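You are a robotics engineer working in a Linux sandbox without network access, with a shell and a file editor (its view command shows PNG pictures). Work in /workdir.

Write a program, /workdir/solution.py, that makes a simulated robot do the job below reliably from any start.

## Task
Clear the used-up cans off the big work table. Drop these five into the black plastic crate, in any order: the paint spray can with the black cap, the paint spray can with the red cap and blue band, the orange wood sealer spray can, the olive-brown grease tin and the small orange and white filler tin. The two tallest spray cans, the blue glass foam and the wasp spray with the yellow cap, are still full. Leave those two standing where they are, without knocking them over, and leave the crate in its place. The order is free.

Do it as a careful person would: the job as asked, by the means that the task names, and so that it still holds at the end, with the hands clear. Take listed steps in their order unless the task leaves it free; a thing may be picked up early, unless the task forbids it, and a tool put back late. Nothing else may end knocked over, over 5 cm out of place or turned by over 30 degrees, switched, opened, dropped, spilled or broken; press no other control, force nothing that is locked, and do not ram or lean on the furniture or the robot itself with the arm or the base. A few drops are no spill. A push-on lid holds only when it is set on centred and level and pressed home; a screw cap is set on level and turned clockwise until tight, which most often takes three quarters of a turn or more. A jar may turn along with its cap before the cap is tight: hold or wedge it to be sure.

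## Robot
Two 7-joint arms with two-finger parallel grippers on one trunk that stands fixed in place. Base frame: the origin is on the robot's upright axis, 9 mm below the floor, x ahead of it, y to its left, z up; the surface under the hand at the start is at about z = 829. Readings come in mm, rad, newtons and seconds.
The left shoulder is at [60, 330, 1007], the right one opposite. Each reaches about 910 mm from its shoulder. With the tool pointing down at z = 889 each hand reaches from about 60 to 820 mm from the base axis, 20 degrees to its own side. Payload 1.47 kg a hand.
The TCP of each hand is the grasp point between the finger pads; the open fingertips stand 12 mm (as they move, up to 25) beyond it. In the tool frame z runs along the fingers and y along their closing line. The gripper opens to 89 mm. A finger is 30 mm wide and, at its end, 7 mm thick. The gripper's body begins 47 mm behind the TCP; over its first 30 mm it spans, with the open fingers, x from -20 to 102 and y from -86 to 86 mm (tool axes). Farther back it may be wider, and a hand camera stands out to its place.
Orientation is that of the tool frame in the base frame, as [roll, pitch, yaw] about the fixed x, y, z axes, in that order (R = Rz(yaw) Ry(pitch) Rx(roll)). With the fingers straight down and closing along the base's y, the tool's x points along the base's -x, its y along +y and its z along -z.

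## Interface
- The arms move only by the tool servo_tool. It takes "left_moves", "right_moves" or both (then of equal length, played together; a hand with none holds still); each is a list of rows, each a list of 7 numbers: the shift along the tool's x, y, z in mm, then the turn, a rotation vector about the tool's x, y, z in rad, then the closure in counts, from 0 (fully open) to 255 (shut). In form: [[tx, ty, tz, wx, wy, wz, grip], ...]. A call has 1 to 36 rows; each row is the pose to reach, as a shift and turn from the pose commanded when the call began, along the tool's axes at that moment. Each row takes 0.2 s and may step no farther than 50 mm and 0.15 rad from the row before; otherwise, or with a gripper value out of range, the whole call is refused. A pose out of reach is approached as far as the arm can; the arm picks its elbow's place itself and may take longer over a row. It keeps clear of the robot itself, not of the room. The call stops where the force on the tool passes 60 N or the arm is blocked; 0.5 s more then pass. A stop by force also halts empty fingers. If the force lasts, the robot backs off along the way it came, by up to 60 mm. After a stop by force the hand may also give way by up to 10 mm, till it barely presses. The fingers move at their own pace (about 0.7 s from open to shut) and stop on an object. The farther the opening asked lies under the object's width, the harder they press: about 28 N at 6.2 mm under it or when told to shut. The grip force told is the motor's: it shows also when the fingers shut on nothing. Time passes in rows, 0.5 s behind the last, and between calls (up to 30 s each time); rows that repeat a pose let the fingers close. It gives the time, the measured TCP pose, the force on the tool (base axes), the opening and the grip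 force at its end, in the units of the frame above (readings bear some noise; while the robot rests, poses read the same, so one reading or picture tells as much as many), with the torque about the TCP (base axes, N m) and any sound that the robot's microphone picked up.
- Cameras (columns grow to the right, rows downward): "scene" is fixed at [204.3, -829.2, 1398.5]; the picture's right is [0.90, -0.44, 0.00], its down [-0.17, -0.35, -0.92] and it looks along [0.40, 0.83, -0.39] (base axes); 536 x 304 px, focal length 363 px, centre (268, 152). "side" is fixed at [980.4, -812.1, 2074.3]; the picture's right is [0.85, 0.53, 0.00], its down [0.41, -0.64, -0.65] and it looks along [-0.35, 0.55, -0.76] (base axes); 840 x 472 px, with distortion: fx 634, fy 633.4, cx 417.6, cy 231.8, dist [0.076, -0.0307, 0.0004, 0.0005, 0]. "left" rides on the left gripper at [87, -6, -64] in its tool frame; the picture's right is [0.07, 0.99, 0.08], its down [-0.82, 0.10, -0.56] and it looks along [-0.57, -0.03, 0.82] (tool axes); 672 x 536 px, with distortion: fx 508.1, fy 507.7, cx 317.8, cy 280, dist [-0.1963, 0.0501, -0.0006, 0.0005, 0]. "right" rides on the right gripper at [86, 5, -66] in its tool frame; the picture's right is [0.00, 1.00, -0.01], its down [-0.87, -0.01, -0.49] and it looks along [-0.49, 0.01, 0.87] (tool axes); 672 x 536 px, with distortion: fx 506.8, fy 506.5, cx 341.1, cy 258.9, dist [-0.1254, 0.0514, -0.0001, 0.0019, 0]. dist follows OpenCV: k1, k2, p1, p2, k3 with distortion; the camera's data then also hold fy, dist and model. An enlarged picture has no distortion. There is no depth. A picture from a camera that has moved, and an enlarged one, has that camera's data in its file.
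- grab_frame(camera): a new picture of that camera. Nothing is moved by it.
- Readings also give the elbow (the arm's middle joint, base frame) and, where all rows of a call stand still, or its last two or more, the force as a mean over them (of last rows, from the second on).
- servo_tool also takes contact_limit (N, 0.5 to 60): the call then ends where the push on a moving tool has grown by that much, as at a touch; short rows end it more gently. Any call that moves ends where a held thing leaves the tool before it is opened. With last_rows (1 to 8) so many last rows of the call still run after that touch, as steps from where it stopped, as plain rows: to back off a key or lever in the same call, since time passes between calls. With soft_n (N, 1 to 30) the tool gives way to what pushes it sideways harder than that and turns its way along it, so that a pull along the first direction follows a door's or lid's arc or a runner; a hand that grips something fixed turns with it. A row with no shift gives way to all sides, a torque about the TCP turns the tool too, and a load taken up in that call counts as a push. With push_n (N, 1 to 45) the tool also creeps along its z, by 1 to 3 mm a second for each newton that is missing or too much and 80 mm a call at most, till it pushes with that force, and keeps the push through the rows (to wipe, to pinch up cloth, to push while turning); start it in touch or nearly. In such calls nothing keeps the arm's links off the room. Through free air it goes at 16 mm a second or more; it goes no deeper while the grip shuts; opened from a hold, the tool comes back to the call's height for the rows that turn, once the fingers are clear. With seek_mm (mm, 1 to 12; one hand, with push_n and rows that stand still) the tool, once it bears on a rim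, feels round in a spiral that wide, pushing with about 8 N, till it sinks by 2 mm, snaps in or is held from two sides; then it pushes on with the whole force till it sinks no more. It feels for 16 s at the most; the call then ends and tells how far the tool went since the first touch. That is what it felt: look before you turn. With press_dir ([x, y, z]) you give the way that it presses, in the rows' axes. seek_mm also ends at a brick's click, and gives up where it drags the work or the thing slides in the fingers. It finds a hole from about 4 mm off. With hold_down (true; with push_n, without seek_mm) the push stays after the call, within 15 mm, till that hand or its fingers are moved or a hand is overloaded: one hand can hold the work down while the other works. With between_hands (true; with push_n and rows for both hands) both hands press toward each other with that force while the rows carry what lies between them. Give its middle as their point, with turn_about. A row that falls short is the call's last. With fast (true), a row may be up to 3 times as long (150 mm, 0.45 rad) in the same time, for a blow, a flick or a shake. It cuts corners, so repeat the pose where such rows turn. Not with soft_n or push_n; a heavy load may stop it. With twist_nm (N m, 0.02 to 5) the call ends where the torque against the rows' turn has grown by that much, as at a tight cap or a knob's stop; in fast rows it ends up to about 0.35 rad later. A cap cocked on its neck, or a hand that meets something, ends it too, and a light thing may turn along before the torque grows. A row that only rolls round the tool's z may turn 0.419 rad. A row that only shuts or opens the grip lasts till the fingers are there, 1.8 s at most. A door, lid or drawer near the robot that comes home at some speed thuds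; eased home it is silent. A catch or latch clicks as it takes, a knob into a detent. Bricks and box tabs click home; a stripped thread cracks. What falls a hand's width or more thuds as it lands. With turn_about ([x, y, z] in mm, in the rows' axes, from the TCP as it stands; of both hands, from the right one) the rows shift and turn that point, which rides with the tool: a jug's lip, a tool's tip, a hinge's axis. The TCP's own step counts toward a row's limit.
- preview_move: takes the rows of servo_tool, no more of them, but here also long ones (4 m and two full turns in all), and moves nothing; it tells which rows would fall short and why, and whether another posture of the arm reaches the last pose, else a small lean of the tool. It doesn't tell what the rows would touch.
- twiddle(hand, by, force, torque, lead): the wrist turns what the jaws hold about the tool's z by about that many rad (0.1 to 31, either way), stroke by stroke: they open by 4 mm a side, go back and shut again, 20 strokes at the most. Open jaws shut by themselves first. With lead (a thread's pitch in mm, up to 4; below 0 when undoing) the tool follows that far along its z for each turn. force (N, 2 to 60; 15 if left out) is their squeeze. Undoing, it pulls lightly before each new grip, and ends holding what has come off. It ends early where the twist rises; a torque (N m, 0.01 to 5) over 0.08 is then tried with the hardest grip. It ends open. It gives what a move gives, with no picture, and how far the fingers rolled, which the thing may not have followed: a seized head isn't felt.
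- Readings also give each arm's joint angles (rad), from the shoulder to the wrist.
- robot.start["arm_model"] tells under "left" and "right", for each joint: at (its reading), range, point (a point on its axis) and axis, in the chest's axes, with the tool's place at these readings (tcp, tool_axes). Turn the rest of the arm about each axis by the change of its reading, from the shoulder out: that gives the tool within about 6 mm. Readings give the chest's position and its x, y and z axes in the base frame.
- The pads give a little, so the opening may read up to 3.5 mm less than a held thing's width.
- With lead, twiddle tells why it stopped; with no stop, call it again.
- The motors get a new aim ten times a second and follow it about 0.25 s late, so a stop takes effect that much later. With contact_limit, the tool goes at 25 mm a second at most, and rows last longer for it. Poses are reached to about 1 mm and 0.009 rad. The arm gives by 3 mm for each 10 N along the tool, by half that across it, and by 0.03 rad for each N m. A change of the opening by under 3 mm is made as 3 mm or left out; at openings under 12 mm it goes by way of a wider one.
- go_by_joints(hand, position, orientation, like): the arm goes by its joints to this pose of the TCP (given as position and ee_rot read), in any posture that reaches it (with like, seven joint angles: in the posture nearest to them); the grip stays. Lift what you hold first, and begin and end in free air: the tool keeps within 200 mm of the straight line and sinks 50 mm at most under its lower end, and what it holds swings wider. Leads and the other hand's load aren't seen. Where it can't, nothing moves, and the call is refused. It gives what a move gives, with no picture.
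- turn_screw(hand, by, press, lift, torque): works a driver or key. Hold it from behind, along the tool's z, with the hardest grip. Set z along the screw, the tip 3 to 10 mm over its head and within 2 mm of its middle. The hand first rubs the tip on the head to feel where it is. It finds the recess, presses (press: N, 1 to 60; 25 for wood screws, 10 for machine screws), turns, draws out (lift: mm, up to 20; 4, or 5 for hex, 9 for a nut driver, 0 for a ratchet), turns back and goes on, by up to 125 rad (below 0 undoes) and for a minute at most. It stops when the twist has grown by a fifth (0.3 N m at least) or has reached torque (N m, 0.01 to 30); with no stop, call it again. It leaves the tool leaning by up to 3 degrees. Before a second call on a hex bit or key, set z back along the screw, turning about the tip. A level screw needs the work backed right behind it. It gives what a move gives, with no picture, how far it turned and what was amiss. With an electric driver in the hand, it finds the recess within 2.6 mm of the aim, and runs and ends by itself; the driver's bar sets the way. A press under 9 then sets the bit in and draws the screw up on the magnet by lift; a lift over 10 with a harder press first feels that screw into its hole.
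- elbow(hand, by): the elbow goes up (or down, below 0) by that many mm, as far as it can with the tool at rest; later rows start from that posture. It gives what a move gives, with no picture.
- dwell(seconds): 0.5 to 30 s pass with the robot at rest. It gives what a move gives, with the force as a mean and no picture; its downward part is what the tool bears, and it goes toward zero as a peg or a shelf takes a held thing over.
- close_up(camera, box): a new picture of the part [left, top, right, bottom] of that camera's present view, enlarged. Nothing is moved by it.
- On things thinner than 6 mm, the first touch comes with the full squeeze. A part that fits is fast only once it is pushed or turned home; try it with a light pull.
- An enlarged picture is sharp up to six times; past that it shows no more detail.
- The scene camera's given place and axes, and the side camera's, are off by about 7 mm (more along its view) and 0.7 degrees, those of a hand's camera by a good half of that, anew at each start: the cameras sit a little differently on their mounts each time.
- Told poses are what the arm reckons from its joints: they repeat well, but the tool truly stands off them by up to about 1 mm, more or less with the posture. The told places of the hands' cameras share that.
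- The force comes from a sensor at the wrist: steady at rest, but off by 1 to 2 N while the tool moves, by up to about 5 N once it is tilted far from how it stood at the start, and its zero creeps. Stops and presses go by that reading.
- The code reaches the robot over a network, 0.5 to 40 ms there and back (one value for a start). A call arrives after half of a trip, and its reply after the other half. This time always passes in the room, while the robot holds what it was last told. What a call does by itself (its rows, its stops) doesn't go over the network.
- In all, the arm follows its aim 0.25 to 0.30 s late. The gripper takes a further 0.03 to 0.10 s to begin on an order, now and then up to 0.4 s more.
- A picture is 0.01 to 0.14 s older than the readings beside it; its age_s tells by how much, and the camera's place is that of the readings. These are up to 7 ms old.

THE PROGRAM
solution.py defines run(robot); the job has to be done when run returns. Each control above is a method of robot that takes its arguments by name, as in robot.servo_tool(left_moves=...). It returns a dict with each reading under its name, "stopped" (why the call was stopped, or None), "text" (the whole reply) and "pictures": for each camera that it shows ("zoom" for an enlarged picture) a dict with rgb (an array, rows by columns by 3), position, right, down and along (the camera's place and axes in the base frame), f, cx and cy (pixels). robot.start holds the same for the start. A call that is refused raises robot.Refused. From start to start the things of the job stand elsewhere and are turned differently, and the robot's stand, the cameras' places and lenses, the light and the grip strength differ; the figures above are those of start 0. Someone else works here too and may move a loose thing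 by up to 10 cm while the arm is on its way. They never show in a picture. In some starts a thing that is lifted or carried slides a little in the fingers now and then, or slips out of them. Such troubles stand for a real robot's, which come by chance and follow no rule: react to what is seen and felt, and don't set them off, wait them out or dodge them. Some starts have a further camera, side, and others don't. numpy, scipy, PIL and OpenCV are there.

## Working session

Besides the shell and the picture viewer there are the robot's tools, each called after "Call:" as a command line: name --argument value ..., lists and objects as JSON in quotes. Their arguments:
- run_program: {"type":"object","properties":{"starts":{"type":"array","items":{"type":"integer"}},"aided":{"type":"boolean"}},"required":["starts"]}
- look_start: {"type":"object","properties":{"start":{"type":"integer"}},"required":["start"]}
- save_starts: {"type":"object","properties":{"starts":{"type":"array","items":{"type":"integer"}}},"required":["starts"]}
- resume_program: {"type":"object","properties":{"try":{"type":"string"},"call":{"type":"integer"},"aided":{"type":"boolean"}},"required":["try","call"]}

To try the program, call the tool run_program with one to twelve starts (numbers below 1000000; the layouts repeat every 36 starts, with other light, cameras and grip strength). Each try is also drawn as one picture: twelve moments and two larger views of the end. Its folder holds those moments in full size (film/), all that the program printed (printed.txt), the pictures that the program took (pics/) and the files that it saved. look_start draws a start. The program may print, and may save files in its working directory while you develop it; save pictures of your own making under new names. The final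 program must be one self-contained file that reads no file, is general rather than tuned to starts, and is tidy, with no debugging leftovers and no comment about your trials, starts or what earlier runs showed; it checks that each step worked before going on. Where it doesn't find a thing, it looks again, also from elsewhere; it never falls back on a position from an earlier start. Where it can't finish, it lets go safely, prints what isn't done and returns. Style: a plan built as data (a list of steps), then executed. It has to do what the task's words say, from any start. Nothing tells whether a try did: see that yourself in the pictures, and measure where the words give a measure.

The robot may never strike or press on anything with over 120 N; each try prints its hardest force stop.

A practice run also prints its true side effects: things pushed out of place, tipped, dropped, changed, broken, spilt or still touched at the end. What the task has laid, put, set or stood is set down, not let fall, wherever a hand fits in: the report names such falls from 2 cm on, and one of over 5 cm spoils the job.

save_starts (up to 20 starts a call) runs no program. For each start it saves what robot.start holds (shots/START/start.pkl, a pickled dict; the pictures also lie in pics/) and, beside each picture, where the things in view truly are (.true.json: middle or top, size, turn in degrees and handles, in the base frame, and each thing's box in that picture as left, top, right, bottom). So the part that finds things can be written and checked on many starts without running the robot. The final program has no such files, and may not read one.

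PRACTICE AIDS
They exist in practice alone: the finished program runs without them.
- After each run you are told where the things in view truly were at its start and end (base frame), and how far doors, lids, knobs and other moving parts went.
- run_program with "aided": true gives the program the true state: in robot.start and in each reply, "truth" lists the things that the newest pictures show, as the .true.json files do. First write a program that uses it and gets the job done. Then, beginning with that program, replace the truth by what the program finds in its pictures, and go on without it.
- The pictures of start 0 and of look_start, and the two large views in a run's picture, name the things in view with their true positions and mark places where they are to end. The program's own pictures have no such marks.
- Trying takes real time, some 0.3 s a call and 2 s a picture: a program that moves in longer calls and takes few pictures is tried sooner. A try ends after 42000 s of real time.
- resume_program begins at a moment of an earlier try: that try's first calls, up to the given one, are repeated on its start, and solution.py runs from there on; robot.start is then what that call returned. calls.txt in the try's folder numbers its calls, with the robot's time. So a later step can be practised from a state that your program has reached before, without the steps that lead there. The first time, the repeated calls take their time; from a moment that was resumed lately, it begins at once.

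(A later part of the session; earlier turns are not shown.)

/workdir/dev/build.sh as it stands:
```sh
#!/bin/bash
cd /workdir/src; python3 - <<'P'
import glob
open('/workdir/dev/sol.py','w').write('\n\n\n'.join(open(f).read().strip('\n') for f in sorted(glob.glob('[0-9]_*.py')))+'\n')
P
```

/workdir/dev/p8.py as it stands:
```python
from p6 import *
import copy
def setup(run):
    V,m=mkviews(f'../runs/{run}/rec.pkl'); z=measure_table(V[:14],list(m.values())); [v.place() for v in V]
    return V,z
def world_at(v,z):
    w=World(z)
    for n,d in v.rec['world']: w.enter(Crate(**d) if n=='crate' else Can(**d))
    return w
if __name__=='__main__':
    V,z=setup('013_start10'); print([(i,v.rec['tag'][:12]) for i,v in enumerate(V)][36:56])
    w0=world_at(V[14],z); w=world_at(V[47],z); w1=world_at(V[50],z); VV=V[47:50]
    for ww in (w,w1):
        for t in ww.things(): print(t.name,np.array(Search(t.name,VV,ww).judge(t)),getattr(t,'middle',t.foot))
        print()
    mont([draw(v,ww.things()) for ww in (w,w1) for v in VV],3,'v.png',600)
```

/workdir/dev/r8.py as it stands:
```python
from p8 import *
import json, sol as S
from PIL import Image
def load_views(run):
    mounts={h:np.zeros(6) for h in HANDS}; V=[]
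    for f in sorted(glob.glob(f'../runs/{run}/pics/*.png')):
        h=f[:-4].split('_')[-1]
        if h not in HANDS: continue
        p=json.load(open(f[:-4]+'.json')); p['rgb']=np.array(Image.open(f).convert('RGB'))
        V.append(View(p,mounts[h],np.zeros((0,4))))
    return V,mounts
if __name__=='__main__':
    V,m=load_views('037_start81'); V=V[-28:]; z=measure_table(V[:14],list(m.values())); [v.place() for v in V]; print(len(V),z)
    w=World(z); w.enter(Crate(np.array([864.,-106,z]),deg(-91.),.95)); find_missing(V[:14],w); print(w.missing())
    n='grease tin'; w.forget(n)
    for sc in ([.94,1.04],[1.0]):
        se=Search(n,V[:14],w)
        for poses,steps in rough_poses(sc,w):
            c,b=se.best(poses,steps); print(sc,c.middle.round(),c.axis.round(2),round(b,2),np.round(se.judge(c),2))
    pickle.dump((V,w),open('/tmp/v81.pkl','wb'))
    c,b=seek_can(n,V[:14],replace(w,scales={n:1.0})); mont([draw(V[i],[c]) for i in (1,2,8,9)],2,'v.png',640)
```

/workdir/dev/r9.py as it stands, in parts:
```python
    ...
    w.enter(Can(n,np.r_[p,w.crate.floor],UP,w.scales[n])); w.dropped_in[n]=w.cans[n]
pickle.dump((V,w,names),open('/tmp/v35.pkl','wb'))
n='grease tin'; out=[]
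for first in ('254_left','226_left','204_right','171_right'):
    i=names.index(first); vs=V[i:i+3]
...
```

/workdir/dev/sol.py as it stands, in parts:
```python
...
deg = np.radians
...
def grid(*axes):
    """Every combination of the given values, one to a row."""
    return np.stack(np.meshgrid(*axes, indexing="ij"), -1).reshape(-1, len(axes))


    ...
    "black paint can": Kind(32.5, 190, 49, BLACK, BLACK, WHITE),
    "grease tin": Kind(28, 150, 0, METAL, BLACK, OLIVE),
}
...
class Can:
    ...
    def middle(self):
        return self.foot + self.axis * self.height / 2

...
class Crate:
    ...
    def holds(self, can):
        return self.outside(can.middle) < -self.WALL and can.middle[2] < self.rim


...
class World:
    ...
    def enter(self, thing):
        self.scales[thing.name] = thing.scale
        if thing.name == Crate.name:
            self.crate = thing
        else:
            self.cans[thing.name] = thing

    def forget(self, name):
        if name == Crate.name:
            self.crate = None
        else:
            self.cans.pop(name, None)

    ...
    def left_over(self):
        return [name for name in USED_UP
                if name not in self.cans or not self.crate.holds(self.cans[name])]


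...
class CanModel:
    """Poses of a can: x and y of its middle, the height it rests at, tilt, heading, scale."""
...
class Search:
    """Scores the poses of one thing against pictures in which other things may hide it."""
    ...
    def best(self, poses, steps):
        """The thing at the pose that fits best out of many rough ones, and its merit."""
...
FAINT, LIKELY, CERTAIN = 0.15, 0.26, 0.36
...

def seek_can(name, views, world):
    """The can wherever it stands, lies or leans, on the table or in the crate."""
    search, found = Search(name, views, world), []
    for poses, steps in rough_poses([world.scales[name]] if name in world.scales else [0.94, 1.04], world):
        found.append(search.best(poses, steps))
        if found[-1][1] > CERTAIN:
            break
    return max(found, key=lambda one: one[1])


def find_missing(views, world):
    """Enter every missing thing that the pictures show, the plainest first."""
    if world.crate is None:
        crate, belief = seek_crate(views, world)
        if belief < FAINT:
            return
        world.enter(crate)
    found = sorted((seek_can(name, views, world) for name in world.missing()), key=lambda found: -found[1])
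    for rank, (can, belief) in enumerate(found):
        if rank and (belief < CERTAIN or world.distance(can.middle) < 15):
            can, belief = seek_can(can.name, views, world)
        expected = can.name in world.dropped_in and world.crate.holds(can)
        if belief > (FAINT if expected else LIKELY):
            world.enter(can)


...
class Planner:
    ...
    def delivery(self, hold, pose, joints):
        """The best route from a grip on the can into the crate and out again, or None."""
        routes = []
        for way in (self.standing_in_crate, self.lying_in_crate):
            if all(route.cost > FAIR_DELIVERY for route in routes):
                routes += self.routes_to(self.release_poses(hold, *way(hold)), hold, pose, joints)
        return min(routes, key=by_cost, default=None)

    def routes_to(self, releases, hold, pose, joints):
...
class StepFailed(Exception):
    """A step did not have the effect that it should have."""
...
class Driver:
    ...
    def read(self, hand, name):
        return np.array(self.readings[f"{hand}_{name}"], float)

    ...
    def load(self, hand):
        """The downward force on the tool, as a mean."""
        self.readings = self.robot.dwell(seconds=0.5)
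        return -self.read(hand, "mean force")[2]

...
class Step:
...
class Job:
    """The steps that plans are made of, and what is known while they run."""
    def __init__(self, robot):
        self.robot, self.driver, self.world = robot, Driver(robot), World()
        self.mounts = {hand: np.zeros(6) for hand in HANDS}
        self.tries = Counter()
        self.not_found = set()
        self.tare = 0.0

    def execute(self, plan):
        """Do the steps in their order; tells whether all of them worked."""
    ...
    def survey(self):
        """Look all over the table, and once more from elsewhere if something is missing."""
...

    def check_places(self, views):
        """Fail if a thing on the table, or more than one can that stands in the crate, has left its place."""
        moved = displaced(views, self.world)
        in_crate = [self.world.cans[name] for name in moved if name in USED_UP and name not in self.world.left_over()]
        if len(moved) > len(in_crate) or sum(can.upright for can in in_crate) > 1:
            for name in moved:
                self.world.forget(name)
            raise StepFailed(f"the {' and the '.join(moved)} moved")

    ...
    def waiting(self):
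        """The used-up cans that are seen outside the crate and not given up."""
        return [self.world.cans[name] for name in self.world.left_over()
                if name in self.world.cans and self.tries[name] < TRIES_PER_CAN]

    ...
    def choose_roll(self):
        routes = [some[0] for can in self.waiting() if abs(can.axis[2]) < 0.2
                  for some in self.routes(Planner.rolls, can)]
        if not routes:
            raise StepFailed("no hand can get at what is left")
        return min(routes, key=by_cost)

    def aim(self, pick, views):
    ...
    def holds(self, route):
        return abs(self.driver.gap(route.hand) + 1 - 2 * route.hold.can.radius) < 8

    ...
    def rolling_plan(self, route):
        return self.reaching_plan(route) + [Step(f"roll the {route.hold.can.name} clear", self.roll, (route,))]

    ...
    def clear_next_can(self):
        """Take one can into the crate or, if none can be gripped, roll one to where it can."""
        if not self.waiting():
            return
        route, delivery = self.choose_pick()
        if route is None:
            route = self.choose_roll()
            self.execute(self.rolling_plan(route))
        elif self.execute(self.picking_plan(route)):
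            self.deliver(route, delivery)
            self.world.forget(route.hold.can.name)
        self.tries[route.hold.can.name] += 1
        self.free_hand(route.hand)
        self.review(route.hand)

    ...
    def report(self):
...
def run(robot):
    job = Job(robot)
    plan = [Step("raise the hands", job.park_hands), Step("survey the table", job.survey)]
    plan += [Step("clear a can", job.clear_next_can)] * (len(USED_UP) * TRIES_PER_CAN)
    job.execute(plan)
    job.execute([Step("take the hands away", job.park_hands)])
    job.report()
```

View /workdir/dev/v.png

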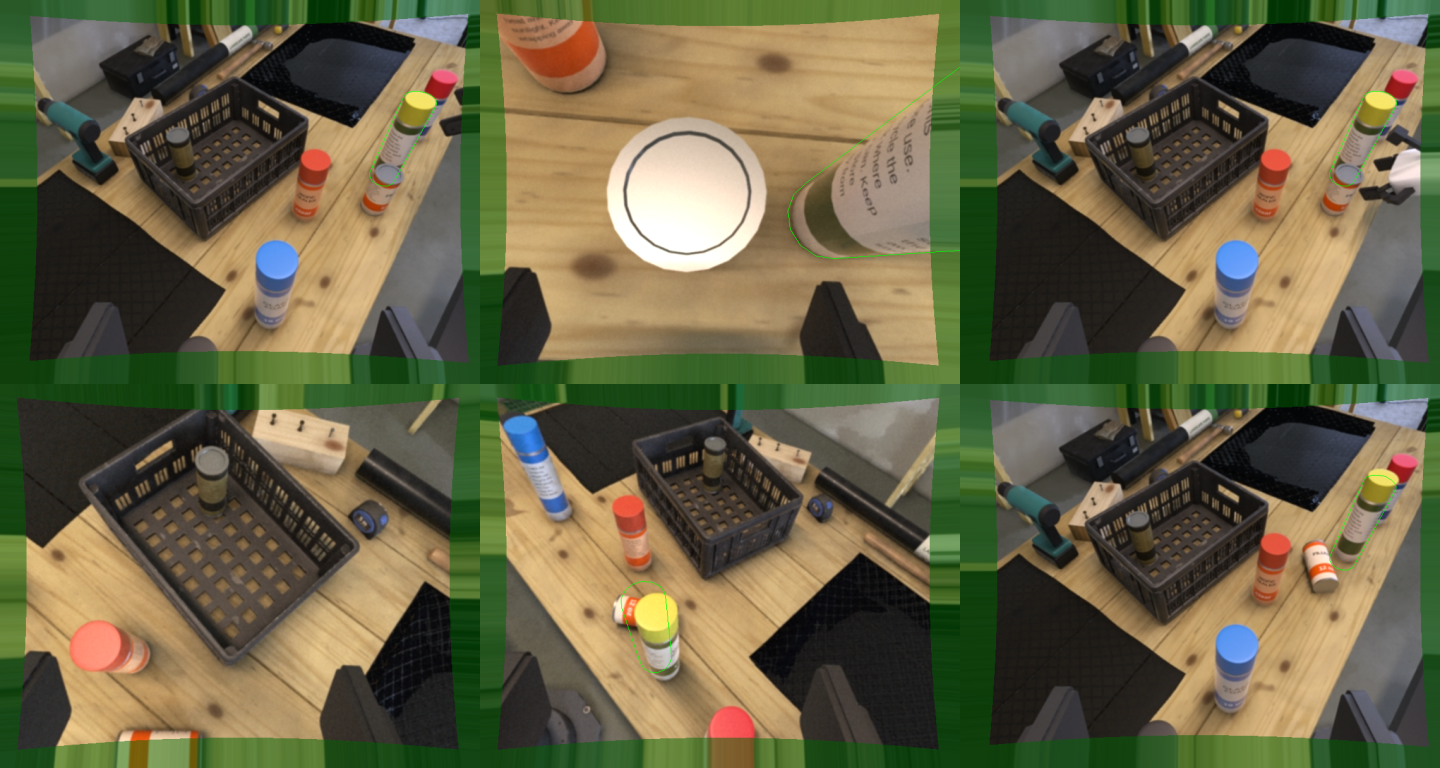

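```bash
cd /workdir; cp solution.py dev/sol_040_10of10.py
python3 - <<'E'
import re
p='src/3_b_find.py'; s=open(p).read()
s=s.replace('''def seek_can(name, views, world):
''','''def belief_needed(can, world):
    """It takes less to believe in a can where it was dropped."""
    return FAINT if can.name in world.dropped_in and world.crate.holds(can) else LIKELY


def seek_can(name, views, world):
''')
s=s.replace("    return max(found, key=lambda one: one[1])\n","    return max(found, key=lambda one: one[1] - belief_needed(one[0], world))\n")
s=s.replace('''        expected = can.name in world.dropped_in and world.crate.holds(can)
        if belief > (FAINT if expected else LIKELY):
''','''        if belief > belief_needed(can, world):
''')
open(p,'w').write(s)
p='src/6_job.py'; s=open(p).read()
s=s.replace("        self.not_found = set()\n        self.tare","        self.not_found, self.doubted = set(), set()\n        self.tare")
s=s.replace('''    def check_places(self, views):
''','''    def reconsider(self):
        """Find the cans that no hand can get at anew, in case they were mistaken, before giving them up."""
        names = {can.name for can in self.waiting()}
        if names <= self.doubted:
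            raise StepFailed("no hand can get at what is left")
        self.doubted |= names
        for name in names:
            self.world.forget(name)
        self.survey()

    def check_places(self, views):
''')
s=s.replace('''        if not routes:
            raise StepFailed("no hand can get at what is left")
        return min(routes, key=by_cost)
''','''        return min(routes, key=by_cost, default=None)
''')
s=s.replace('''        if route is None:
            route = self.choose_roll()
            self.execute(self.rolling_plan(route))
''','''        route = route or self.choose_roll()
        if route is None:
            self.reconsider()
            return
        if delivery is None:
            self.execute(self.rolling_plan(route))
''')
open(p,'w').write(s)
E
cd dev; ./build.sh; diff sol_040_10of10.py sol.py
cat > r11.py <<'E'
from r8 import *
V,w,names=pickle.load(open('/tmp/v35.pkl','rb')); n='grease tin'
for first in ('254_left','226_left'):
    i=names.index(first); ww=copy.deepcopy(w); ww.forget(n); find_missing(V[i:i+3],ww); print(first,ww.cans[n].middle.round(),ww.left_over())
w0=World(w.table); find_missing(V[2:16],w0)
se=Search(n,V[2:16],w0)
p=grid(np.arange(1040,1130,10),np.arange(-740,-620,10),[w.table],[deg(90)],deg(np.arange(70,111,10)),[1.0])
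c,b=se.best(p,CanModel.FALLEN_STEPS); print('hammer in a survey',c.middle.round(),round(b,2))
E
python3 r11.py
```

```text
778a779,783
> def belief_needed(can, world):
>     """It takes less to believe in a can where it was dropped."""
>     return FAINT if can.name in world.dropped_in and world.crate.holds(can) else LIKELY
> 
> 
786c791
<     return max(found, key=lambda one: one[1])
---
>     return max(found, key=lambda one: one[1] - belief_needed(one[0], world))
800,801c805
<         expected = can.name in world.dropped_in and world.crate.holds(can)
<         if belief > (FAINT if expected else LIKELY):
---
>         if belief > belief_needed(can, world):
1322c1326
<         self.not_found = set()
---
>         self.not_found, self.doubted = set(), set()
1380a1385,1394
>     def reconsider(self):
>         """Find the cans that no hand can get at anew, in case they were mistaken, before giving them up."""
>         names = {can.name for can in self.waiting()}
>         if names <= self.doubted:
>             raise StepFailed("no hand can get at what is left")
>         self.doubted |= names
>         for name in names:
>             self.world.forget(name)
>         self.survey()
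> 
1432,1434c1446
<         if not routes:
<             raise StepFailed("no hand can get at what is left")
<         return min(routes, key=by_cost)
---
>         return min(routes, key=by_cost, default=None)
1596a1609
>         route = route or self.choose_roll()
1598c1611,1613
<             route = self.choose_roll()
---
>             self.reconsider()
>             return
>         if delivery is None:
254_left [ 885. -165.  900.] []
226_left [ 883. -165.  901.] []
hammer in a survey [1127. -688.  835.] 0.22
```

```bash
cd /workdir; cp dev/sol.py solution.py; python3 -m py_compile solution.py && awk 'length>120' solution.py | wc -l; grep -n "truth\|open(\|pickle\|imwrite\|imread" solution.py; grep -n "print(" solution.py
```

```text
0
1335:                print(f"Could not {step.title}: {failure}")
1642:        print("Not done, or not confirmed: " + "; ".join(open_points) if open_points
```

Call:
run_program --starts '[35,86]'

```text
start 35: the program ran to its end; ended at 438 s after 207 calls; force stops 0; side effects: none; picture: runs/041_start35/film.png
truly, at the start (base frame, mm): black paint can middle [434.0, 433.0, 905.0], turned -64.0 degrees; scrap crate middle [850.0, -79.0, 893.0], turned -89.0 degrees; red paint can middle [467.0, -224.0, 915.0], turned -170.0 degrees; wood sealer can middle [624.0, -37.0, 913.0], turned -44.0 degrees; grease tin middle [481.0, 30.0, 889.0], turned 164.0 degrees; filler tin middle [447.0, -100.0, 879.0], turned -123.0 degrees; glass foam can middle [610.0, 162.0, 947.0], turned 164.0 degrees; wasp spray can middle [551.0, -302.0, 945.0], turned -176.0 degrees; spray can cap middle [467.0, -224.0, 1009.0], turned -170.0 degrees; spray can cap middle [610.0, 162.0, 1073.0], turned 164.0 degrees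; spray can cap middle [551.0, -302.0, 1068.0], turned -176.0 degrees; spray can cap middle [624.0, -37.0, 1004.0], turned -44.0 degrees; spray can cap middle [434.0, 433.0, 988.0], turned -64.0 degrees
truly, at the end (base frame, mm): black paint can middle [770.0, -17.0, 916.0], turned -30.0 degrees; scrap crate middle [850.0, -79.0, 893.0], turned -89.0 degrees; red paint can middle [886.0, -85.0, 927.0], turned 153.0 degrees; wood sealer can middle [842.0, 21.0, 924.0], turned 25.0 degrees; grease tin middle [885.0, -164.0, 900.0], turned 105.0 degrees; filler tin middle [813.0, -156.0, 890.0], turned -126.0 degrees; glass foam can middle [611.0, 162.0, 947.0], turned 164.0 degrees; wasp spray can middle [551.0, -302.0, 945.0], turned -176.0 degrees; spray can cap middle [551.0, -302.0, 1068.0], turned -176.0 degrees
truly, parts that move: nail slides from 0 (shut) to 22 (open) mm: 0 at the start, 0 to 0 on the way, 0 at the end; right screw slides from 0 (shut) to 22 (open) mm: 0 at the start, 0 to 0 on the way, 0 at the end; left screw slides from 0 (shut) to 22 (open) mm: 0 at the start, 0 to 0 on the way, 0 at the end; teal drill trigger slides from 0 (shut) to 8 (open) mm: -0 at the start, -0 to -0 on the way, -0 at the end
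Could not carry the black paint can: stopped in row 8 (right hand): the held thing left the tool; the commanded pose is now the measured one
Could not lift the wood sealer can: stopped in row 8 (left hand): the held thing left the tool; the commanded pose is now the measured one
Done: the five used-up cans are in the crate and the two full ones stand.

start 86: the program ran to its end; ended at 339 s after 172 calls; force stops 0; side effects: none; picture: runs/041_start86/film.png
truly, at the start (base frame, mm): black paint can middle [533.0, 314.0, 912.0], turned 114.0 degrees; scrap crate middle [849.0, -184.0, 907.0], turned 86.0 degrees; red paint can middle [544.0, -649.0, 922.0], turned -34.0 degrees; wood sealer can middle [543.0, -67.0, 920.0], turned 126.0 degrees; grease tin middle [419.0, 62.0, 904.0], turned 43.0 degrees; filler tin middle [470.0, -330.0, 894.0], turned -112.0 degrees; glass foam can middle [815.0, 125.0, 951.0], turned -17.0 degrees; wasp spray can middle [603.0, -216.0, 949.0], turned 58.0 degrees; spray can cap middle [543.0, -67.0, 1003.0], turned 126.0 degrees; spray can cap middle [533.0, 314.0, 988.0], turned 114.0 degrees; spray can cap middle [603.0, -216.0, 1062.0], turned 58.0 degrees
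truly, at the end (base frame, mm): black paint can middle [829.0, -73.0, 923.0], turned 126.0 degrees; scrap crate middle [849.0, -184.0, 907.0], turned 86.0 degrees; red paint can middle [860.0, -181.0, 933.0], turned -26.0 degrees; wood sealer can middle [772.0, -145.0, 931.0], turned 147.0 degrees; grease tin middle [810.0, -264.0, 915.0], turned -13.0 degrees; filler tin middle [896.0, -254.0, 905.0], turned -172.0 degrees; glass foam can middle [815.0, 125.0, 951.0], turned -17.0 degrees; wasp spray can middle [603.0, -216.0, 949.0], turned 58.0 degrees
truly, parts that move: nail slides from 0 (shut) to 22 (open) mm: 0 at the start, 0 to 0 on the way, 0 at the end; right screw slides from 0 (shut) to 22 (open) mm: 0 at the start, 0 to 0 on the way, 0 at the end; left screw slides from 0 (shut) to 22 (open) mm: 0 at the start, 0 to 0 on the way, 0 at the end
Done: the five used-up cans are in the crate and the two full ones stand.
```

```bash
cd /workdir/dev; cat > r12.py <<'E'
from r8 import *
from collections import Counter
V,w,names=pickle.load(open('/tmp/v35.pkl','rb')); n='grease tin'
class R: 
    class Refused(Exception): pass
def job(world,views):
    j=S.Job.__new__(S.Job); j.robot=R; j.world=world; j.tries=Counter(); j.not_found=set(); j.doubted=set(); j.looks=0
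    def look_from(hand,poses): j.looks+=1; return views if hand=='left' else []
    j.look_from=look_from; j.choose_pick=lambda:(None,None); j.choose_roll=lambda:None
    print('finished',j.execute([S.Step('clear a can',j.clear_next_can)]*80),'looks',j.looks); j.report()
ww=copy.deepcopy(w); ww.enter(Can(n,np.array([1089,-764,841.]),np.array([0,1.,0]),1.0)); job(ww,V[-3:])
w0=World(w.table); find_missing(V[2:16],w0); job(w0,V[2:16])
E
python3 r12.py; ls ../runs | sed 's/.*start//' | sort -nu | tr '\n' ' '; cmp sol.py ../solution.py
```

```text
finished True looks 2
Done: the five used-up cans are in the crate and the two full ones stand.
Could not clear a can: no hand can get at what is left
finished False looks 2
Not done, or not confirmed: the grease tin is not in the crate; the wood sealer can is not in the crate; the black paint can is not in the crate; the filler tin is not in the crate; the red paint can is not in the crate
0 1 2 3 4 5 6 7 8 9 10 11 12 13 14 15 16 17 18 19 20 21 22 23 24 25 26 27 28 29 30 31 32 33 34 35 36 37 38 39 40 41 42 43 45 46 47 48 49 50 51 52 53 54 55 56 57 59 60 61 72 74 80 81 86 89 94 1008 1015 1021 1025 1026 1029 2017 2019 2022 2027 2031 
```

Call:
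run_program --starts '[360001,360004,360008,360011,360015,360018,360022,360025,360029,360032]'

```text
start 360001: the program ran to its end; ended at 317 s after 167 calls; force stops 0; side effects: none; picture: runs/042_start360001/film.png
truly, at the start (base frame, mm): black paint can middle [417.0, 370.0, 912.0], turned -45.0 degrees; scrap crate middle [832.0, 78.0, 904.0], turned 105.0 degrees; red paint can middle [518.0, -370.0, 923.0], turned 152.0 degrees; wood sealer can middle [563.0, 96.0, 920.0], turned 61.0 degrees; grease tin middle [377.0, 212.0, 897.0], turned 143.0 degrees; filler tin middle [389.0, -123.0, 887.0], turned 180.0 degrees; glass foam can middle [555.0, 253.0, 954.0], turned 5.0 degrees; wasp spray can middle [683.0, -218.0, 952.0], turned -99.0 degrees; spray can cap middle [555.0, 253.0, 1078.0], turned 5.0 degrees; spray can cap middle [563.0, 96.0, 1010.0], turned 61.0 degrees; spray can cap middle [417.0, 370.0, 994.0], turned -45.0 degrees; spray can cap middle [518.0, -370.0, 1015.0], turned 152.0 degrees; spray can cap middle [683.0, -218.0, 1073.0], turned -99.0 degrees
truly, at the end (base frame, mm): black paint can middle [794.0, 193.0, 924.0], turned -41.0 degrees; scrap crate middle [832.0, 78.0, 904.0], turned 105.0 degrees; red paint can middle [881.0, -24.0, 934.0], turned 106.0 degrees; wood sealer can middle [834.0, 76.0, 932.0], turned 52.0 degrees; grease tin middle [799.0, -24.0, 909.0], turned 85.0 degrees; filler tin middle [875.0, 200.0, 899.0], turned -59.0 degrees; glass foam can middle [555.0, 253.0, 954.0], turned 5.0 degrees; wasp spray can middle [683.0, -218.0, 952.0], turned -99.0 degrees; spray can cap middle [555.0, 253.0, 1078.0], turned 5.0 degrees
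truly, parts that move: left screw slides from 0 (shut) to 22 (open) mm: 0 at the start, 0 to 0 on the way, 0 at the end; right screw slides from 0 (shut) to 22 (open) mm: 0 at the start, 0 to 0 on the way, 0 at the end; nail slides from 0 (shut) to 22 (open) mm: 0 at the start, 0 to 0 on the way, 0 at the end; teal drill trigger slides from 0 (shut) to 8 (open) mm: -0 at the start, -0 to -0 on the way, -0 at the end
Done: the five used-up cans are in the crate and the two full ones stand.

start 360004: the program ran to its end; ended at 476 s after 232 calls; force stops 0; side effects: none; picture: runs/042_start360004/film.png
truly, at the start (base frame, mm): black paint can middle [570.0, 38.0, 912.0], turned 49.0 degrees; scrap crate middle [862.0, -200.0, 911.0], turned -97.0 degrees; red paint can middle [397.0, -503.0, 923.0], turned 39.0 degrees; wood sealer can middle [429.0, -234.0, 920.0], turned 83.0 degrees; grease tin middle [652.0, -147.0, 901.0], turned 38.0 degrees; filler tin middle [372.0, -360.0, 891.0], turned 78.0 degrees; glass foam can middle [625.0, 225.0, 953.0], turned 106.0 degrees; wasp spray can middle [470.0, -331.0, 950.0], turned 166.0 degrees; spray can cap middle [470.0, -331.0, 1067.0], turned 166.0 degrees; spray can cap middle [429.0, -234.0, 1006.0], turned 83.0 degrees; spray can cap middle [397.0, -503.0, 1011.0], turned 39.0 degrees; spray can cap middle [570.0, 38.0, 991.0], turned 49.0 degrees; spray can cap middle [625.0, 225.0, 1072.0], turned 106.0 degrees
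truly, at the end (base frame, mm): black paint can middle [918.0, -203.0, 924.0], turned 10.0 degrees; scrap crate middle [863.0, -200.0, 911.0], turned -97.0 degrees; red paint can middle [815.0, -222.0, 934.0], turned -150.0 degrees; wood sealer can middle [813.0, -115.0, 932.0], turned -29.0 degrees; grease tin middle [889.0, -299.0, 913.0], turned 22.0 degrees; filler tin middle [799.0, -311.0, 903.0], turned 92.0 degrees; glass foam can middle [625.0, 225.0, 953.0], turned 106.0 degrees; wasp spray can middle [470.0, -331.0, 950.0], turned 166.0 degrees; spray can cap middle [470.0, -331.0, 1067.0], turned 166.0 degrees
truly, parts that move: right screw slides from 0 (shut) to 22 (open) mm: 0 at the start, 0 to 0 on the way, 0 at the end; left screw slides from 0 (shut) to 22 (open) mm: 0 at the start, 0 to 0 on the way, 0 at the end; teal drill trigger slides from 0 (shut) to 8 (open) mm: -0 at the start, -0 to -0 on the way, -0 at the end; nail slides from 0 (shut) to 22 (open) mm: 0 at the start, 0 to 0 on the way, 0 at the end
Could not carry the red paint can: stopped in row 9 (right hand): the held thing left the tool; the commanded pose is now the measured one
Could not hold the black paint can: it slid 20 mm in the fingers
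Could not carry the wood sealer can: stopped in row 6 (left hand): the held thing left the tool; the commanded pose is now the measured one
Could not carry the wood sealer can: stopped in row 15 (left hand): the held thing left the tool; the commanded pose is now the measured one
Done: the five used-up cans are in the crate and the two full ones stand.

start 360008: the program ran to its end; ended at 432 s after 208 calls; force stops 0; side effects: none; picture: runs/042_start360008/film.png
truly, at the start (base frame, mm): black paint can middle [421.0, 455.0, 894.0], turned -146.0 degrees; scrap crate middle [777.0, 59.0, 891.0], turned 90.0 degrees; red paint can middle [467.0, -220.0, 904.0], turned 74.0 degrees; wood sealer can middle [435.0, -14.0, 902.0], turned -90.0 degrees; grease tin middle [461.0, 196.0, 887.0], turned 127.0 degrees; filler tin middle [553.0, 81.0, 877.0], turned 104.0 degrees; glass foam can middle [367.0, 164.0, 933.0], turned 99.0 degrees; wasp spray can middle [552.0, -136.0, 931.0], turned 1.0 degrees; spray can cap middle [367.0, 164.0, 1047.0], turned 99.0 degrees; spray can cap middle [435.0, -14.0, 984.0], turned -90.0 degrees; spray can cap middle [552.0, -136.0, 1043.0], turned 1.0 degrees; spray can cap middle [467.0, -220.0, 989.0], turned 74.0 degrees; spray can cap middle [421.0, 455.0, 970.0], turned -146.0 degrees
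truly, at the end (base frame, mm): black paint can middle [849.0, 159.0, 906.0], turned -56.0 degrees; scrap crate middle [777.0, 59.0, 891.0], turned 90.0 degrees; red paint can middle [829.0, 3.0, 915.0], turned -23.0 degrees; wood sealer can middle [768.0, 172.0, 913.0], turned 9.0 degrees; grease tin middle [763.0, 74.0, 851.0], turned -60.0 degrees; filler tin middle [729.0, -27.0, 888.0], turned 151.0 degrees; glass foam can middle [349.0, 159.0, 933.0], turned 97.0 degrees; wasp spray can middle [552.0, -136.0, 931.0], turned 1.0 degrees; spray can cap middle [349.0, 159.0, 1047.0], turned 97.0 degrees
truly, parts that move: teal drill trigger slides from 0 (shut) to 8 (open) mm: -0 at the start, -0 to -0 on the way, -0 at the end; left screw slides from 0 (shut) to 22 (open) mm: 0 at the start, 0 to 0 on the way, 0 at the end; right screw slides from 0 (shut) to 22 (open) mm: 0 at the start, 0 to 0 on the way, 0 at the end; teal drill chuck turns from 0 (shut) to 360 (open) degrees: 0 at the start, 0 to 0 on the way, 0 at the end; nail slides from 0 (shut) to 22 (open) mm: 0 at the start, 0 to 0 on the way, 0 at the end
Could not carry the grease tin: stopped in row 8 (left hand): the held thing left the tool; the commanded pose is now the measured one
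Could not hold the black paint can: its weight isn't in the hand
Done: the five used-up cans are in the crate and the two full ones stand.

start 360011: the program ran to its end; ended at 372 s after 171 calls; force stops 0; side effects: none; picture: runs/042_start360011/film.png
truly, at the start (base frame, mm): black paint can middle [436.0, 340.0, 904.0], turned -90.0 degrees; scrap crate middle [830.0, -31.0, 907.0], turned -87.0 degrees; red paint can middle [467.0, -455.0, 914.0], turned 47.0 degrees; wood sealer can middle [464.0, 67.0, 911.0], turned 2.0 degrees; grease tin middle [483.0, -42.0, 899.0], turned 34.0 degrees; filler tin middle [451.0, -182.0, 889.0], turned -18.0 degrees; glass foam can middle [601.0, 153.0, 942.0], turned 167.0 degrees; wasp spray can middle [633.0, -166.0, 939.0], turned 112.0 degrees; spray can cap middle [464.0, 67.0, 991.0], turned 2.0 degrees; spray can cap middle [601.0, 153.0, 1052.0], turned 167.0 degrees; spray can cap middle [436.0, 340.0, 977.0], turned -90.0 degrees; spray can cap middle [633.0, -166.0, 1048.0], turned 112.0 degrees; spray can cap middle [467.0, -455.0, 996.0], turned 47.0 degrees
truly, at the end (base frame, mm): black paint can middle [783.0, -56.0, 916.0], turned -119.0 degrees; scrap crate middle [830.0, -31.0, 907.0], turned -87.0 degrees; red paint can middle [872.0, -89.0, 866.0], turned -24.0 degrees; wood sealer can middle [774.0, -139.0, 923.0], turned -24.0 degrees; grease tin middle [776.0, 21.0, 911.0], turned 17.0 degrees; filler tin middle [829.0, 69.0, 901.0], turned 29.0 degrees; glass foam can middle [601.0, 153.0, 942.0], turned 167.0 degrees; wasp spray can middle [633.0, -166.0, 939.0], turned 112.0 degrees
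truly, parts that move: left screw slides from 0 (shut) to 22 (open) mm: 0 at the start, 0 to 0 on the way, 0 at the end; right screw slides from 0 (shut) to 22 (open) mm: 0 at the start, 0 to 0 on the way, 0 at the end; nail slides from 0 (shut) to 22 (open) mm: 0 at the start, 0 to 0 on the way, 0 at the end; teal drill trigger slides from 0 (shut) to 8 (open) mm: -0 at the start, -0 to -0 on the way, -0 at the end
Done: the five used-up cans are in the crate and the two full ones stand.

start 360015: the program ran to its end; ended at 328 s after 168 calls; force stops 0; side effects: none; picture: runs/042_start360015/film.png
truly, at the start (base frame, mm): black paint can middle [419.0, 148.0, 899.0], turned -27.0 degrees; scrap crate middle [803.0, 18.0, 897.0], turned -83.0 degrees; red paint can middle [399.0, -465.0, 909.0], turned -80.0 degrees; wood sealer can middle [531.0, 195.0, 906.0], turned 143.0 degrees; grease tin middle [595.0, 22.0, 890.0], turned -41.0 degrees; filler tin middle [376.0, 32.0, 880.0], turned 120.0 degrees; glass foam can middle [672.0, 266.0, 938.0], turned 108.0 degrees; wasp spray can middle [616.0, -226.0, 935.0], turned 161.0 degrees; spray can cap middle [419.0, 148.0, 975.0], turned -27.0 degrees; spray can cap middle [531.0, 195.0, 990.0], turned 143.0 degrees; spray can cap middle [616.0, -226.0, 1048.0], turned 161.0 degrees; spray can cap middle [399.0, -465.0, 995.0], turned -80.0 degrees
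truly, at the end (base frame, mm): black paint can middle [805.0, -106.0, 910.0], turned -145.0 degrees; scrap crate middle [803.0, 18.0, 897.0], turned -83.0 degrees; red paint can middle [868.0, 29.0, 920.0], turned -11.0 degrees; wood sealer can middle [755.0, 111.0, 918.0], turned -138.0 degrees; grease tin middle [851.0, -63.0, 902.0], turned -81.0 degrees; filler tin middle [846.0, 107.0, 892.0], turned 154.0 degrees; glass foam can middle [672.0, 266.0, 938.0], turned 108.0 degrees; wasp spray can middle [616.0, -226.0, 935.0], turned 161.0 degrees
truly, parts that move: left screw slides from 0 (shut) to 22 (open) mm: 0 at the start, 0 to 0 on the way, 0 at the end; right screw slides from 0 (shut) to 22 (open) mm: 0 at the start, 0 to 0 on the way, 0 at the end; nail slides from 0 (shut) to 22 (open) mm: 0 at the start, 0 to 0 on the way, 0 at the end; teal drill trigger slides from 0 (shut) to 8 (open) mm: -0 at the start, -0 to -0 on the way, -0 at the end
Done: the five used-up cans are in the crate and the two full ones stand.

start 360018: the program ran to its end; ended at 319 s after 167 calls; force stops 0; side effects: none; picture: runs/042_start360018/film.png
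truly, at the start (base frame, mm): black paint can middle [628.0, 389.0, 900.0], turned -68.0 degrees; scrap crate middle [842.0, -137.0, 900.0], turned -90.0 degrees; red paint can middle [376.0, -470.0, 910.0], turned -104.0 degrees; wood sealer can middle [616.0, 145.0, 907.0], turned -176.0 degrees; grease tin middle [436.0, 1.0, 895.0], turned -78.0 degrees; filler tin middle [522.0, -181.0, 885.0], turned 42.0 degrees; glass foam can middle [505.0, 113.0, 938.0], turned 78.0 degrees; wasp spray can middle [541.0, -327.0, 935.0], turned 120.0 degrees; spray can cap middle [541.0, -327.0, 1044.0], turned 120.0 degrees; spray can cap middle [505.0, 113.0, 1048.0], turned 78.0 degrees; spray can cap middle [376.0, -470.0, 992.0], turned -104.0 degrees; spray can cap middle [616.0, 145.0, 987.0], turned -176.0 degrees
truly, at the end (base frame, mm): black paint can middle [842.0, -34.0, 911.0], turned -26.0 degrees; scrap crate middle [842.0, -137.0, 900.0], turned -90.0 degrees; red paint can middle [921.0, -135.0, 921.0], turned -160.0 degrees; wood sealer can middle [768.0, -73.0, 918.0], turned -89.0 degrees; grease tin middle [805.0, -239.0, 906.0], turned -177.0 degrees; filler tin middle [889.0, -218.0, 896.0], turned 11.0 degrees; glass foam can middle [505.0, 113.0, 938.0], turned 78.0 degrees; wasp spray can middle [541.0, -327.0, 935.0], turned 120.0 degrees; spray can cap middle [541.0, -327.0, 1044.0], turned 120.0 degrees
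truly, parts that move: nail slides from 0 (shut) to 22 (open) mm: 0 at the start, 0 to 0 on the way, 0 at the end; right screw slides from 0 (shut) to 22 (open) mm: 0 at the start, 0 to 0 on the way, 0 at the end; left screw slides from 0 (shut) to 22 (open) mm: 0 at the start, 0 to 0 on the way, 0 at the end
Done: the five used-up cans are in the crate and the two full ones stand.

start 360022: the program ran to its end; ended at 327 s after 171 calls; force stops 0; side effects: none; picture: runs/042_start360022/film.png
truly, at the start (base frame, mm): black paint can middle [464.0, 386.0, 914.0], turned 109.0 degrees; scrap crate middle [860.0, -110.0, 903.0], turned 90.0 degrees; red paint can middle [451.0, -533.0, 925.0], turned -78.0 degrees; wood sealer can middle [516.0, -68.0, 922.0], turned -8.0 degrees; grease tin middle [424.0, 230.0, 899.0], turned -75.0 degrees; filler tin middle [614.0, -282.0, 889.0], turned 124.0 degrees; glass foam can middle [531.0, 83.0, 956.0], turned 64.0 degrees; wasp spray can middle [483.0, -276.0, 954.0], turned -85.0 degrees; spray can cap middle [531.0, 83.0, 1081.0], turned 64.0 degrees; spray can cap middle [483.0, -276.0, 1075.0], turned -85.0 degrees; spray can cap middle [516.0, -68.0, 1012.0], turned -8.0 degrees; spray can cap middle [464.0, 386.0, 996.0], turned 109.0 degrees; spray can cap middle [451.0, -533.0, 1017.0], turned -78.0 degrees
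truly, at the end (base frame, mm): black paint can middle [828.0, -4.0, 925.0], turned 95.0 degrees; scrap crate middle [860.0, -110.0, 903.0], turned 90.0 degrees; red paint can middle [907.0, -86.0, 936.0], turned -82.0 degrees; wood sealer can middle [804.0, -92.0, 933.0], turned -10.0 degrees; grease tin middle [880.0, -195.0, 910.0], turned -153.0 degrees; filler tin middle [816.0, -174.0, 900.0], turned 18.0 degrees; glass foam can middle [531.0, 83.0, 956.0], turned 64.0 degrees; wasp spray can middle [483.0, -276.0, 954.0], turned -85.0 degrees; spray can cap middle [483.0, -276.0, 1075.0], turned -85.0 degrees
truly, parts that move: nail slides from 0 (shut) to 22 (open) mm: 0 at the start, 0 to 0 on the way, 0 at the end; right screw slides from 0 (shut) to 22 (open) mm: 0 at the start, 0 to 0 on the way, 0 at the end; left screw slides from 0 (shut) to 22 (open) mm: 0 at the start, 0 to 0 on the way, 0 at the end; teal drill trigger slides from 0 (shut) to 8 (open) mm: -0 at the start, -0 to -0 on the way, -0 at the end
Done: the five used-up cans are in the crate and the two full ones stand.

start 360025: the program ran to its end; ended at 381 s after 191 calls; force stops 0; side effects: none; picture: runs/042_start360025/film.png
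truly, at the start (base frame, mm): black paint can middle [433.0, 232.0, 905.0], turned -116.0 degrees; scrap crate middle [746.0, -90.0, 899.0], turned 84.0 degrees; red paint can middle [436.0, -426.0, 915.0], turned -47.0 degrees; wood sealer can middle [495.0, -144.0, 913.0], turned 0.0 degrees; grease tin middle [528.0, 55.0, 888.0], turned 19.0 degrees; filler tin middle [339.0, 40.0, 878.0], turned 53.0 degrees; glass foam can middle [570.0, 191.0, 948.0], turned 58.0 degrees; wasp spray can middle [501.0, -225.0, 945.0], turned 177.0 degrees; spray can cap middle [501.0, -225.0, 1068.0], turned 177.0 degrees; spray can cap middle [436.0, -426.0, 1010.0], turned -47.0 degrees; spray can cap middle [495.0, -144.0, 1004.0], turned 0.0 degrees; spray can cap middle [433.0, 232.0, 988.0], turned -116.0 degrees; spray can cap middle [570.0, 191.0, 1074.0], turned 58.0 degrees
truly, at the end (base frame, mm): black paint can middle [722.0, -216.0, 917.0], turned -147.0 degrees; scrap crate middle [746.0, -90.0, 899.0], turned 84.0 degrees; red paint can middle [811.0, -93.0, 928.0], turned 18.0 degrees; wood sealer can middle [719.0, 40.0, 925.0], turned 69.0 degrees; grease tin middle [816.0, -198.0, 900.0], turned -48.0 degrees; filler tin middle [802.0, 2.0, 890.0], turned 153.0 degrees; glass foam can middle [570.0, 191.0, 948.0], turned 58.0 degrees; wasp spray can middle [501.0, -225.0, 945.0], turned 177.0 degrees; spray can cap middle [501.0, -225.0, 1068.0], turned 177.0 degrees; spray can cap middle [570.0, 191.0, 1074.0], turned 58.0 degrees
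truly, parts that move: left screw slides from 0 (shut) to 22 (open) mm: 0 at the start, 0 to 0 on the way, 0 at the end; right screw slides from 0 (shut) to 22 (open) mm: 0 at the start, 0 to 0 on the way, 0 at the end; nail slides from 0 (shut) to 22 (open) mm: 0 at the start, 0 to 0 on the way, 0 at the end
Could not lift the red paint can: stopped in row 6 (left hand): the held thing left the tool; the commanded pose is now the measured one
Done: the five used-up cans are in the crate and the two full ones stand.

start 360029: the program ran to its end; ended at 338 s after 170 calls; force stops 0; side effects: none; picture: runs/042_start360029/film.png
truly, at the start (base frame, mm): black paint can middle [554.0, 239.0, 896.0], turned 66.0 degrees; scrap crate middle [906.0, -150.0, 895.0], turned 89.0 degrees; red paint can middle [490.0, -380.0, 906.0], turned 175.0 degrees; wood sealer can middle [538.0, -102.0, 903.0], turned -117.0 degrees; grease tin middle [425.0, 76.0, 887.0], turned -174.0 degrees; filler tin middle [636.0, -176.0, 877.0], turned -8.0 degrees; glass foam can middle [666.0, 175.0, 935.0], turned 23.0 degrees; wasp spray can middle [448.0, -236.0, 933.0], turned -90.0 degrees; spray can cap middle [448.0, -236.0, 1046.0], turned -90.0 degrees; spray can cap middle [490.0, -380.0, 992.0], turned 175.0 degrees; spray can cap middle [538.0, -102.0, 987.0], turned -117.0 degrees; spray can cap middle [554.0, 239.0, 972.0], turned 66.0 degrees; spray can cap middle [666.0, 175.0, 1051.0], turned 23.0 degrees
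truly, at the end (base frame, mm): black paint can middle [853.0, -43.0, 907.0], turned 129.0 degrees; scrap crate middle [906.0, -150.0, 895.0], turned 89.0 degrees; red paint can middle [914.0, -158.0, 917.0], turned 147.0 degrees; wood sealer can middle [838.0, -275.0, 915.0], turned 151.0 degrees; grease tin middle [897.0, -241.0, 898.0], turned 142.0 degrees; filler tin middle [837.0, -184.0, 888.0], turned -105.0 degrees; glass foam can middle [666.0, 175.0, 935.0], turned 23.0 degrees; wasp spray can middle [448.0, -236.0, 933.0], turned -90.0 degrees; spray can cap middle [448.0, -236.0, 1046.0], turned -90.0 degrees
truly, parts that move: nail slides from 0 (shut) to 22 (open) mm: 0 at the start, 0 to 0 on the way, 0 at the end; right screw slides from 0 (shut) to 22 (open) mm: 0 at the start, 0 to 0 on the way, 0 at the end; left screw slides from 0 (shut) to 22 (open) mm: 0 at the start, 0 to 0 on the way, 0 at the end
Done: the five used-up cans are in the crate and the two full ones stand.

start 360032: the program ran to its end; ended at 344 s after 167 calls; force stops 0; side effects: none; picture: runs/042_start360032/film.png
truly, at the start (base frame, mm): black paint can middle [485.0, 433.0, 909.0], turned -83.0 degrees; scrap crate middle [815.0, 38.0, 905.0], turned 84.0 degrees; red paint can middle [460.0, -442.0, 918.0], turned 66.0 degrees; wood sealer can middle [559.0, 7.0, 916.0], turned -161.0 degrees; grease tin middle [382.0, -27.0, 901.0], turned -36.0 degrees; filler tin middle [433.0, -119.0, 891.0], turned -97.0 degrees; glass foam can middle [471.0, 267.0, 947.0], turned -131.0 degrees; wasp spray can middle [459.0, -227.0, 945.0], turned 53.0 degrees; spray can cap middle [471.0, 267.0, 1062.0], turned -131.0 degrees; spray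 can cap middle [459.0, -227.0, 1057.0], turned 53.0 degrees; spray can cap middle [559.0, 7.0, 999.0], turned -161.0 degrees; spray can cap middle [485.0, 433.0, 984.0], turned -83.0 degrees; spray can cap middle [460.0, -442.0, 1004.0], turned 66.0 degrees
truly, at the end (base frame, mm): black paint can middle [792.0, 153.0, 920.0], turned -28.0 degrees; scrap crate middle [815.0, 38.0, 905.0], turned 84.0 degrees; red paint can middle [831.0, 16.0, 929.0], turned 70.0 degrees; wood sealer can middle [741.0, -70.0, 927.0], turned 180.0 degrees; grease tin middle [875.0, 115.0, 912.0], turned 63.0 degrees; filler tin middle [859.0, -58.0, 902.0], turned -93.0 degrees; glass foam can middle [471.0, 267.0, 947.0], turned -131.0 degrees; wasp spray can middle [459.0, -227.0, 945.0], turned 53.0 degrees; spray can cap middle [471.0, 267.0, 1062.0], turned -131.0 degrees; spray can cap middle [459.0, -227.0, 1057.0], turned 53.0 degrees
truly, parts that move: left screw slides from 0 (shut) to 22 (open) mm: 0 at the start, 0 to 0 on the way, 0 at the end; right screw slides from 0 (shut) to 22 (open) mm: 0 at the start, 0 to 0 on the way, 0 at the end; teal drill trigger slides from 0 (shut) to 8 (open) mm: -0 at the start, -0 to -0 on the way, -0 at the end; nail slides from 0 (shut) to 22 (open) mm: 0 at the start, 0 to 0 on the way, 0 at the end
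Done: the five used-up cans are in the crate and the two full ones stand.
```

```bash
cd /workdir; cmp solution.py dev/sol.py && cmp solution.py runs/042_start360032/solution.py && echo same
cat > dev/chk2.py <<'E'
import numpy as np, cv2
ends={360001:((832,78,105),[(794,193),(881,-24),(834,76),(799,-24),(875,200)]),
360004:((863,-200,-97),[(918,-203),(815,-222),(813,-115),(889,-299),(799,-311)]),
360008:((777,59,90),[(849,159),(829,3),(768,172),(763,74),(729,-27)]),
360011:((830,-31,-87),[(783,-56),(872,-89),(774,-139),(776,21),(829,69)]),
360015:((803,18,-83),[(805,-106),(868,29),(755,111),(851,-63),(846,107)]),
360018:((842,-137,-90),[(842,-34),(921,-135),(768,-73),(805,-239),(889,-218)]),
360022:((860,-110,90),[(828,-4),(907,-86),(804,-92),(880,-195),(816,-174)]),
360025:((746,-90,84),[(722,-216),(811,-93),(719,40),(816,-198),(802,2)]),
360029:((906,-150,89),[(853,-43),(914,-158),(838,-275),(897,-241),(837,-184)]),
360032:((815,38,84),[(792,153),(831,16),(741,-70),(875,115),(859,-58)])}
ims=[]
for s,((x,y,a),c) in ends.items():
    a=np.radians(a); R=np.array([[np.cos(a),np.sin(a)],[-np.sin(a),np.cos(a)]])
    l=np.abs((np.array(c)-(x,y))@R.T)
    t=open(f'/workdir/runs/042_start{s}/printed.txt').read()
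    print(s,'inside by',((200,150)-l).min().round(),'slipped out',t.count('left the tool'),'slid/weight',t.count('Could not hold'))
    f=cv2.imread(f'/workdir/runs/042_start{s}/film.png')[600:1000,700:1220].copy(); cv2.putText(f,str(s),(15,30),0,0.8,(255,255,255),2); ims.append(cv2.resize(f,(416,320),interpolation=cv2.INTER_AREA))
ims+=[np.zeros_like(ims[0])]*2
cv2.imwrite('/workdir/dev/v.png',np.vstack([np.hstack(ims[i:i+4]) for i in range(0,12,4)]))
E
python3 dev/chk2.py
```

```text
same
360001 inside by 77.0 slipped out 0 slid/weight 0
360004 inside by 82.0 slipped out 3 slid/weight 1
360008 inside by 78.0 slipped out 1 slid/weight 1
360011 inside by 88.0 slipped out 0 slid/weight 0
360015 inside by 77.0 slipped out 0 slid/weight 0
360018 inside by 71.0 slipped out 0 slid/weight 0
360022 inside by 94.0 slipped out 0 slid/weight 0
360025 inside by 69.0 slipped out 1 slid/weight 0
360029 inside by 74.0 slipped out 0 slid/weight 0
360032 inside by 85.0 slipped out 0 slid/weight 0
```

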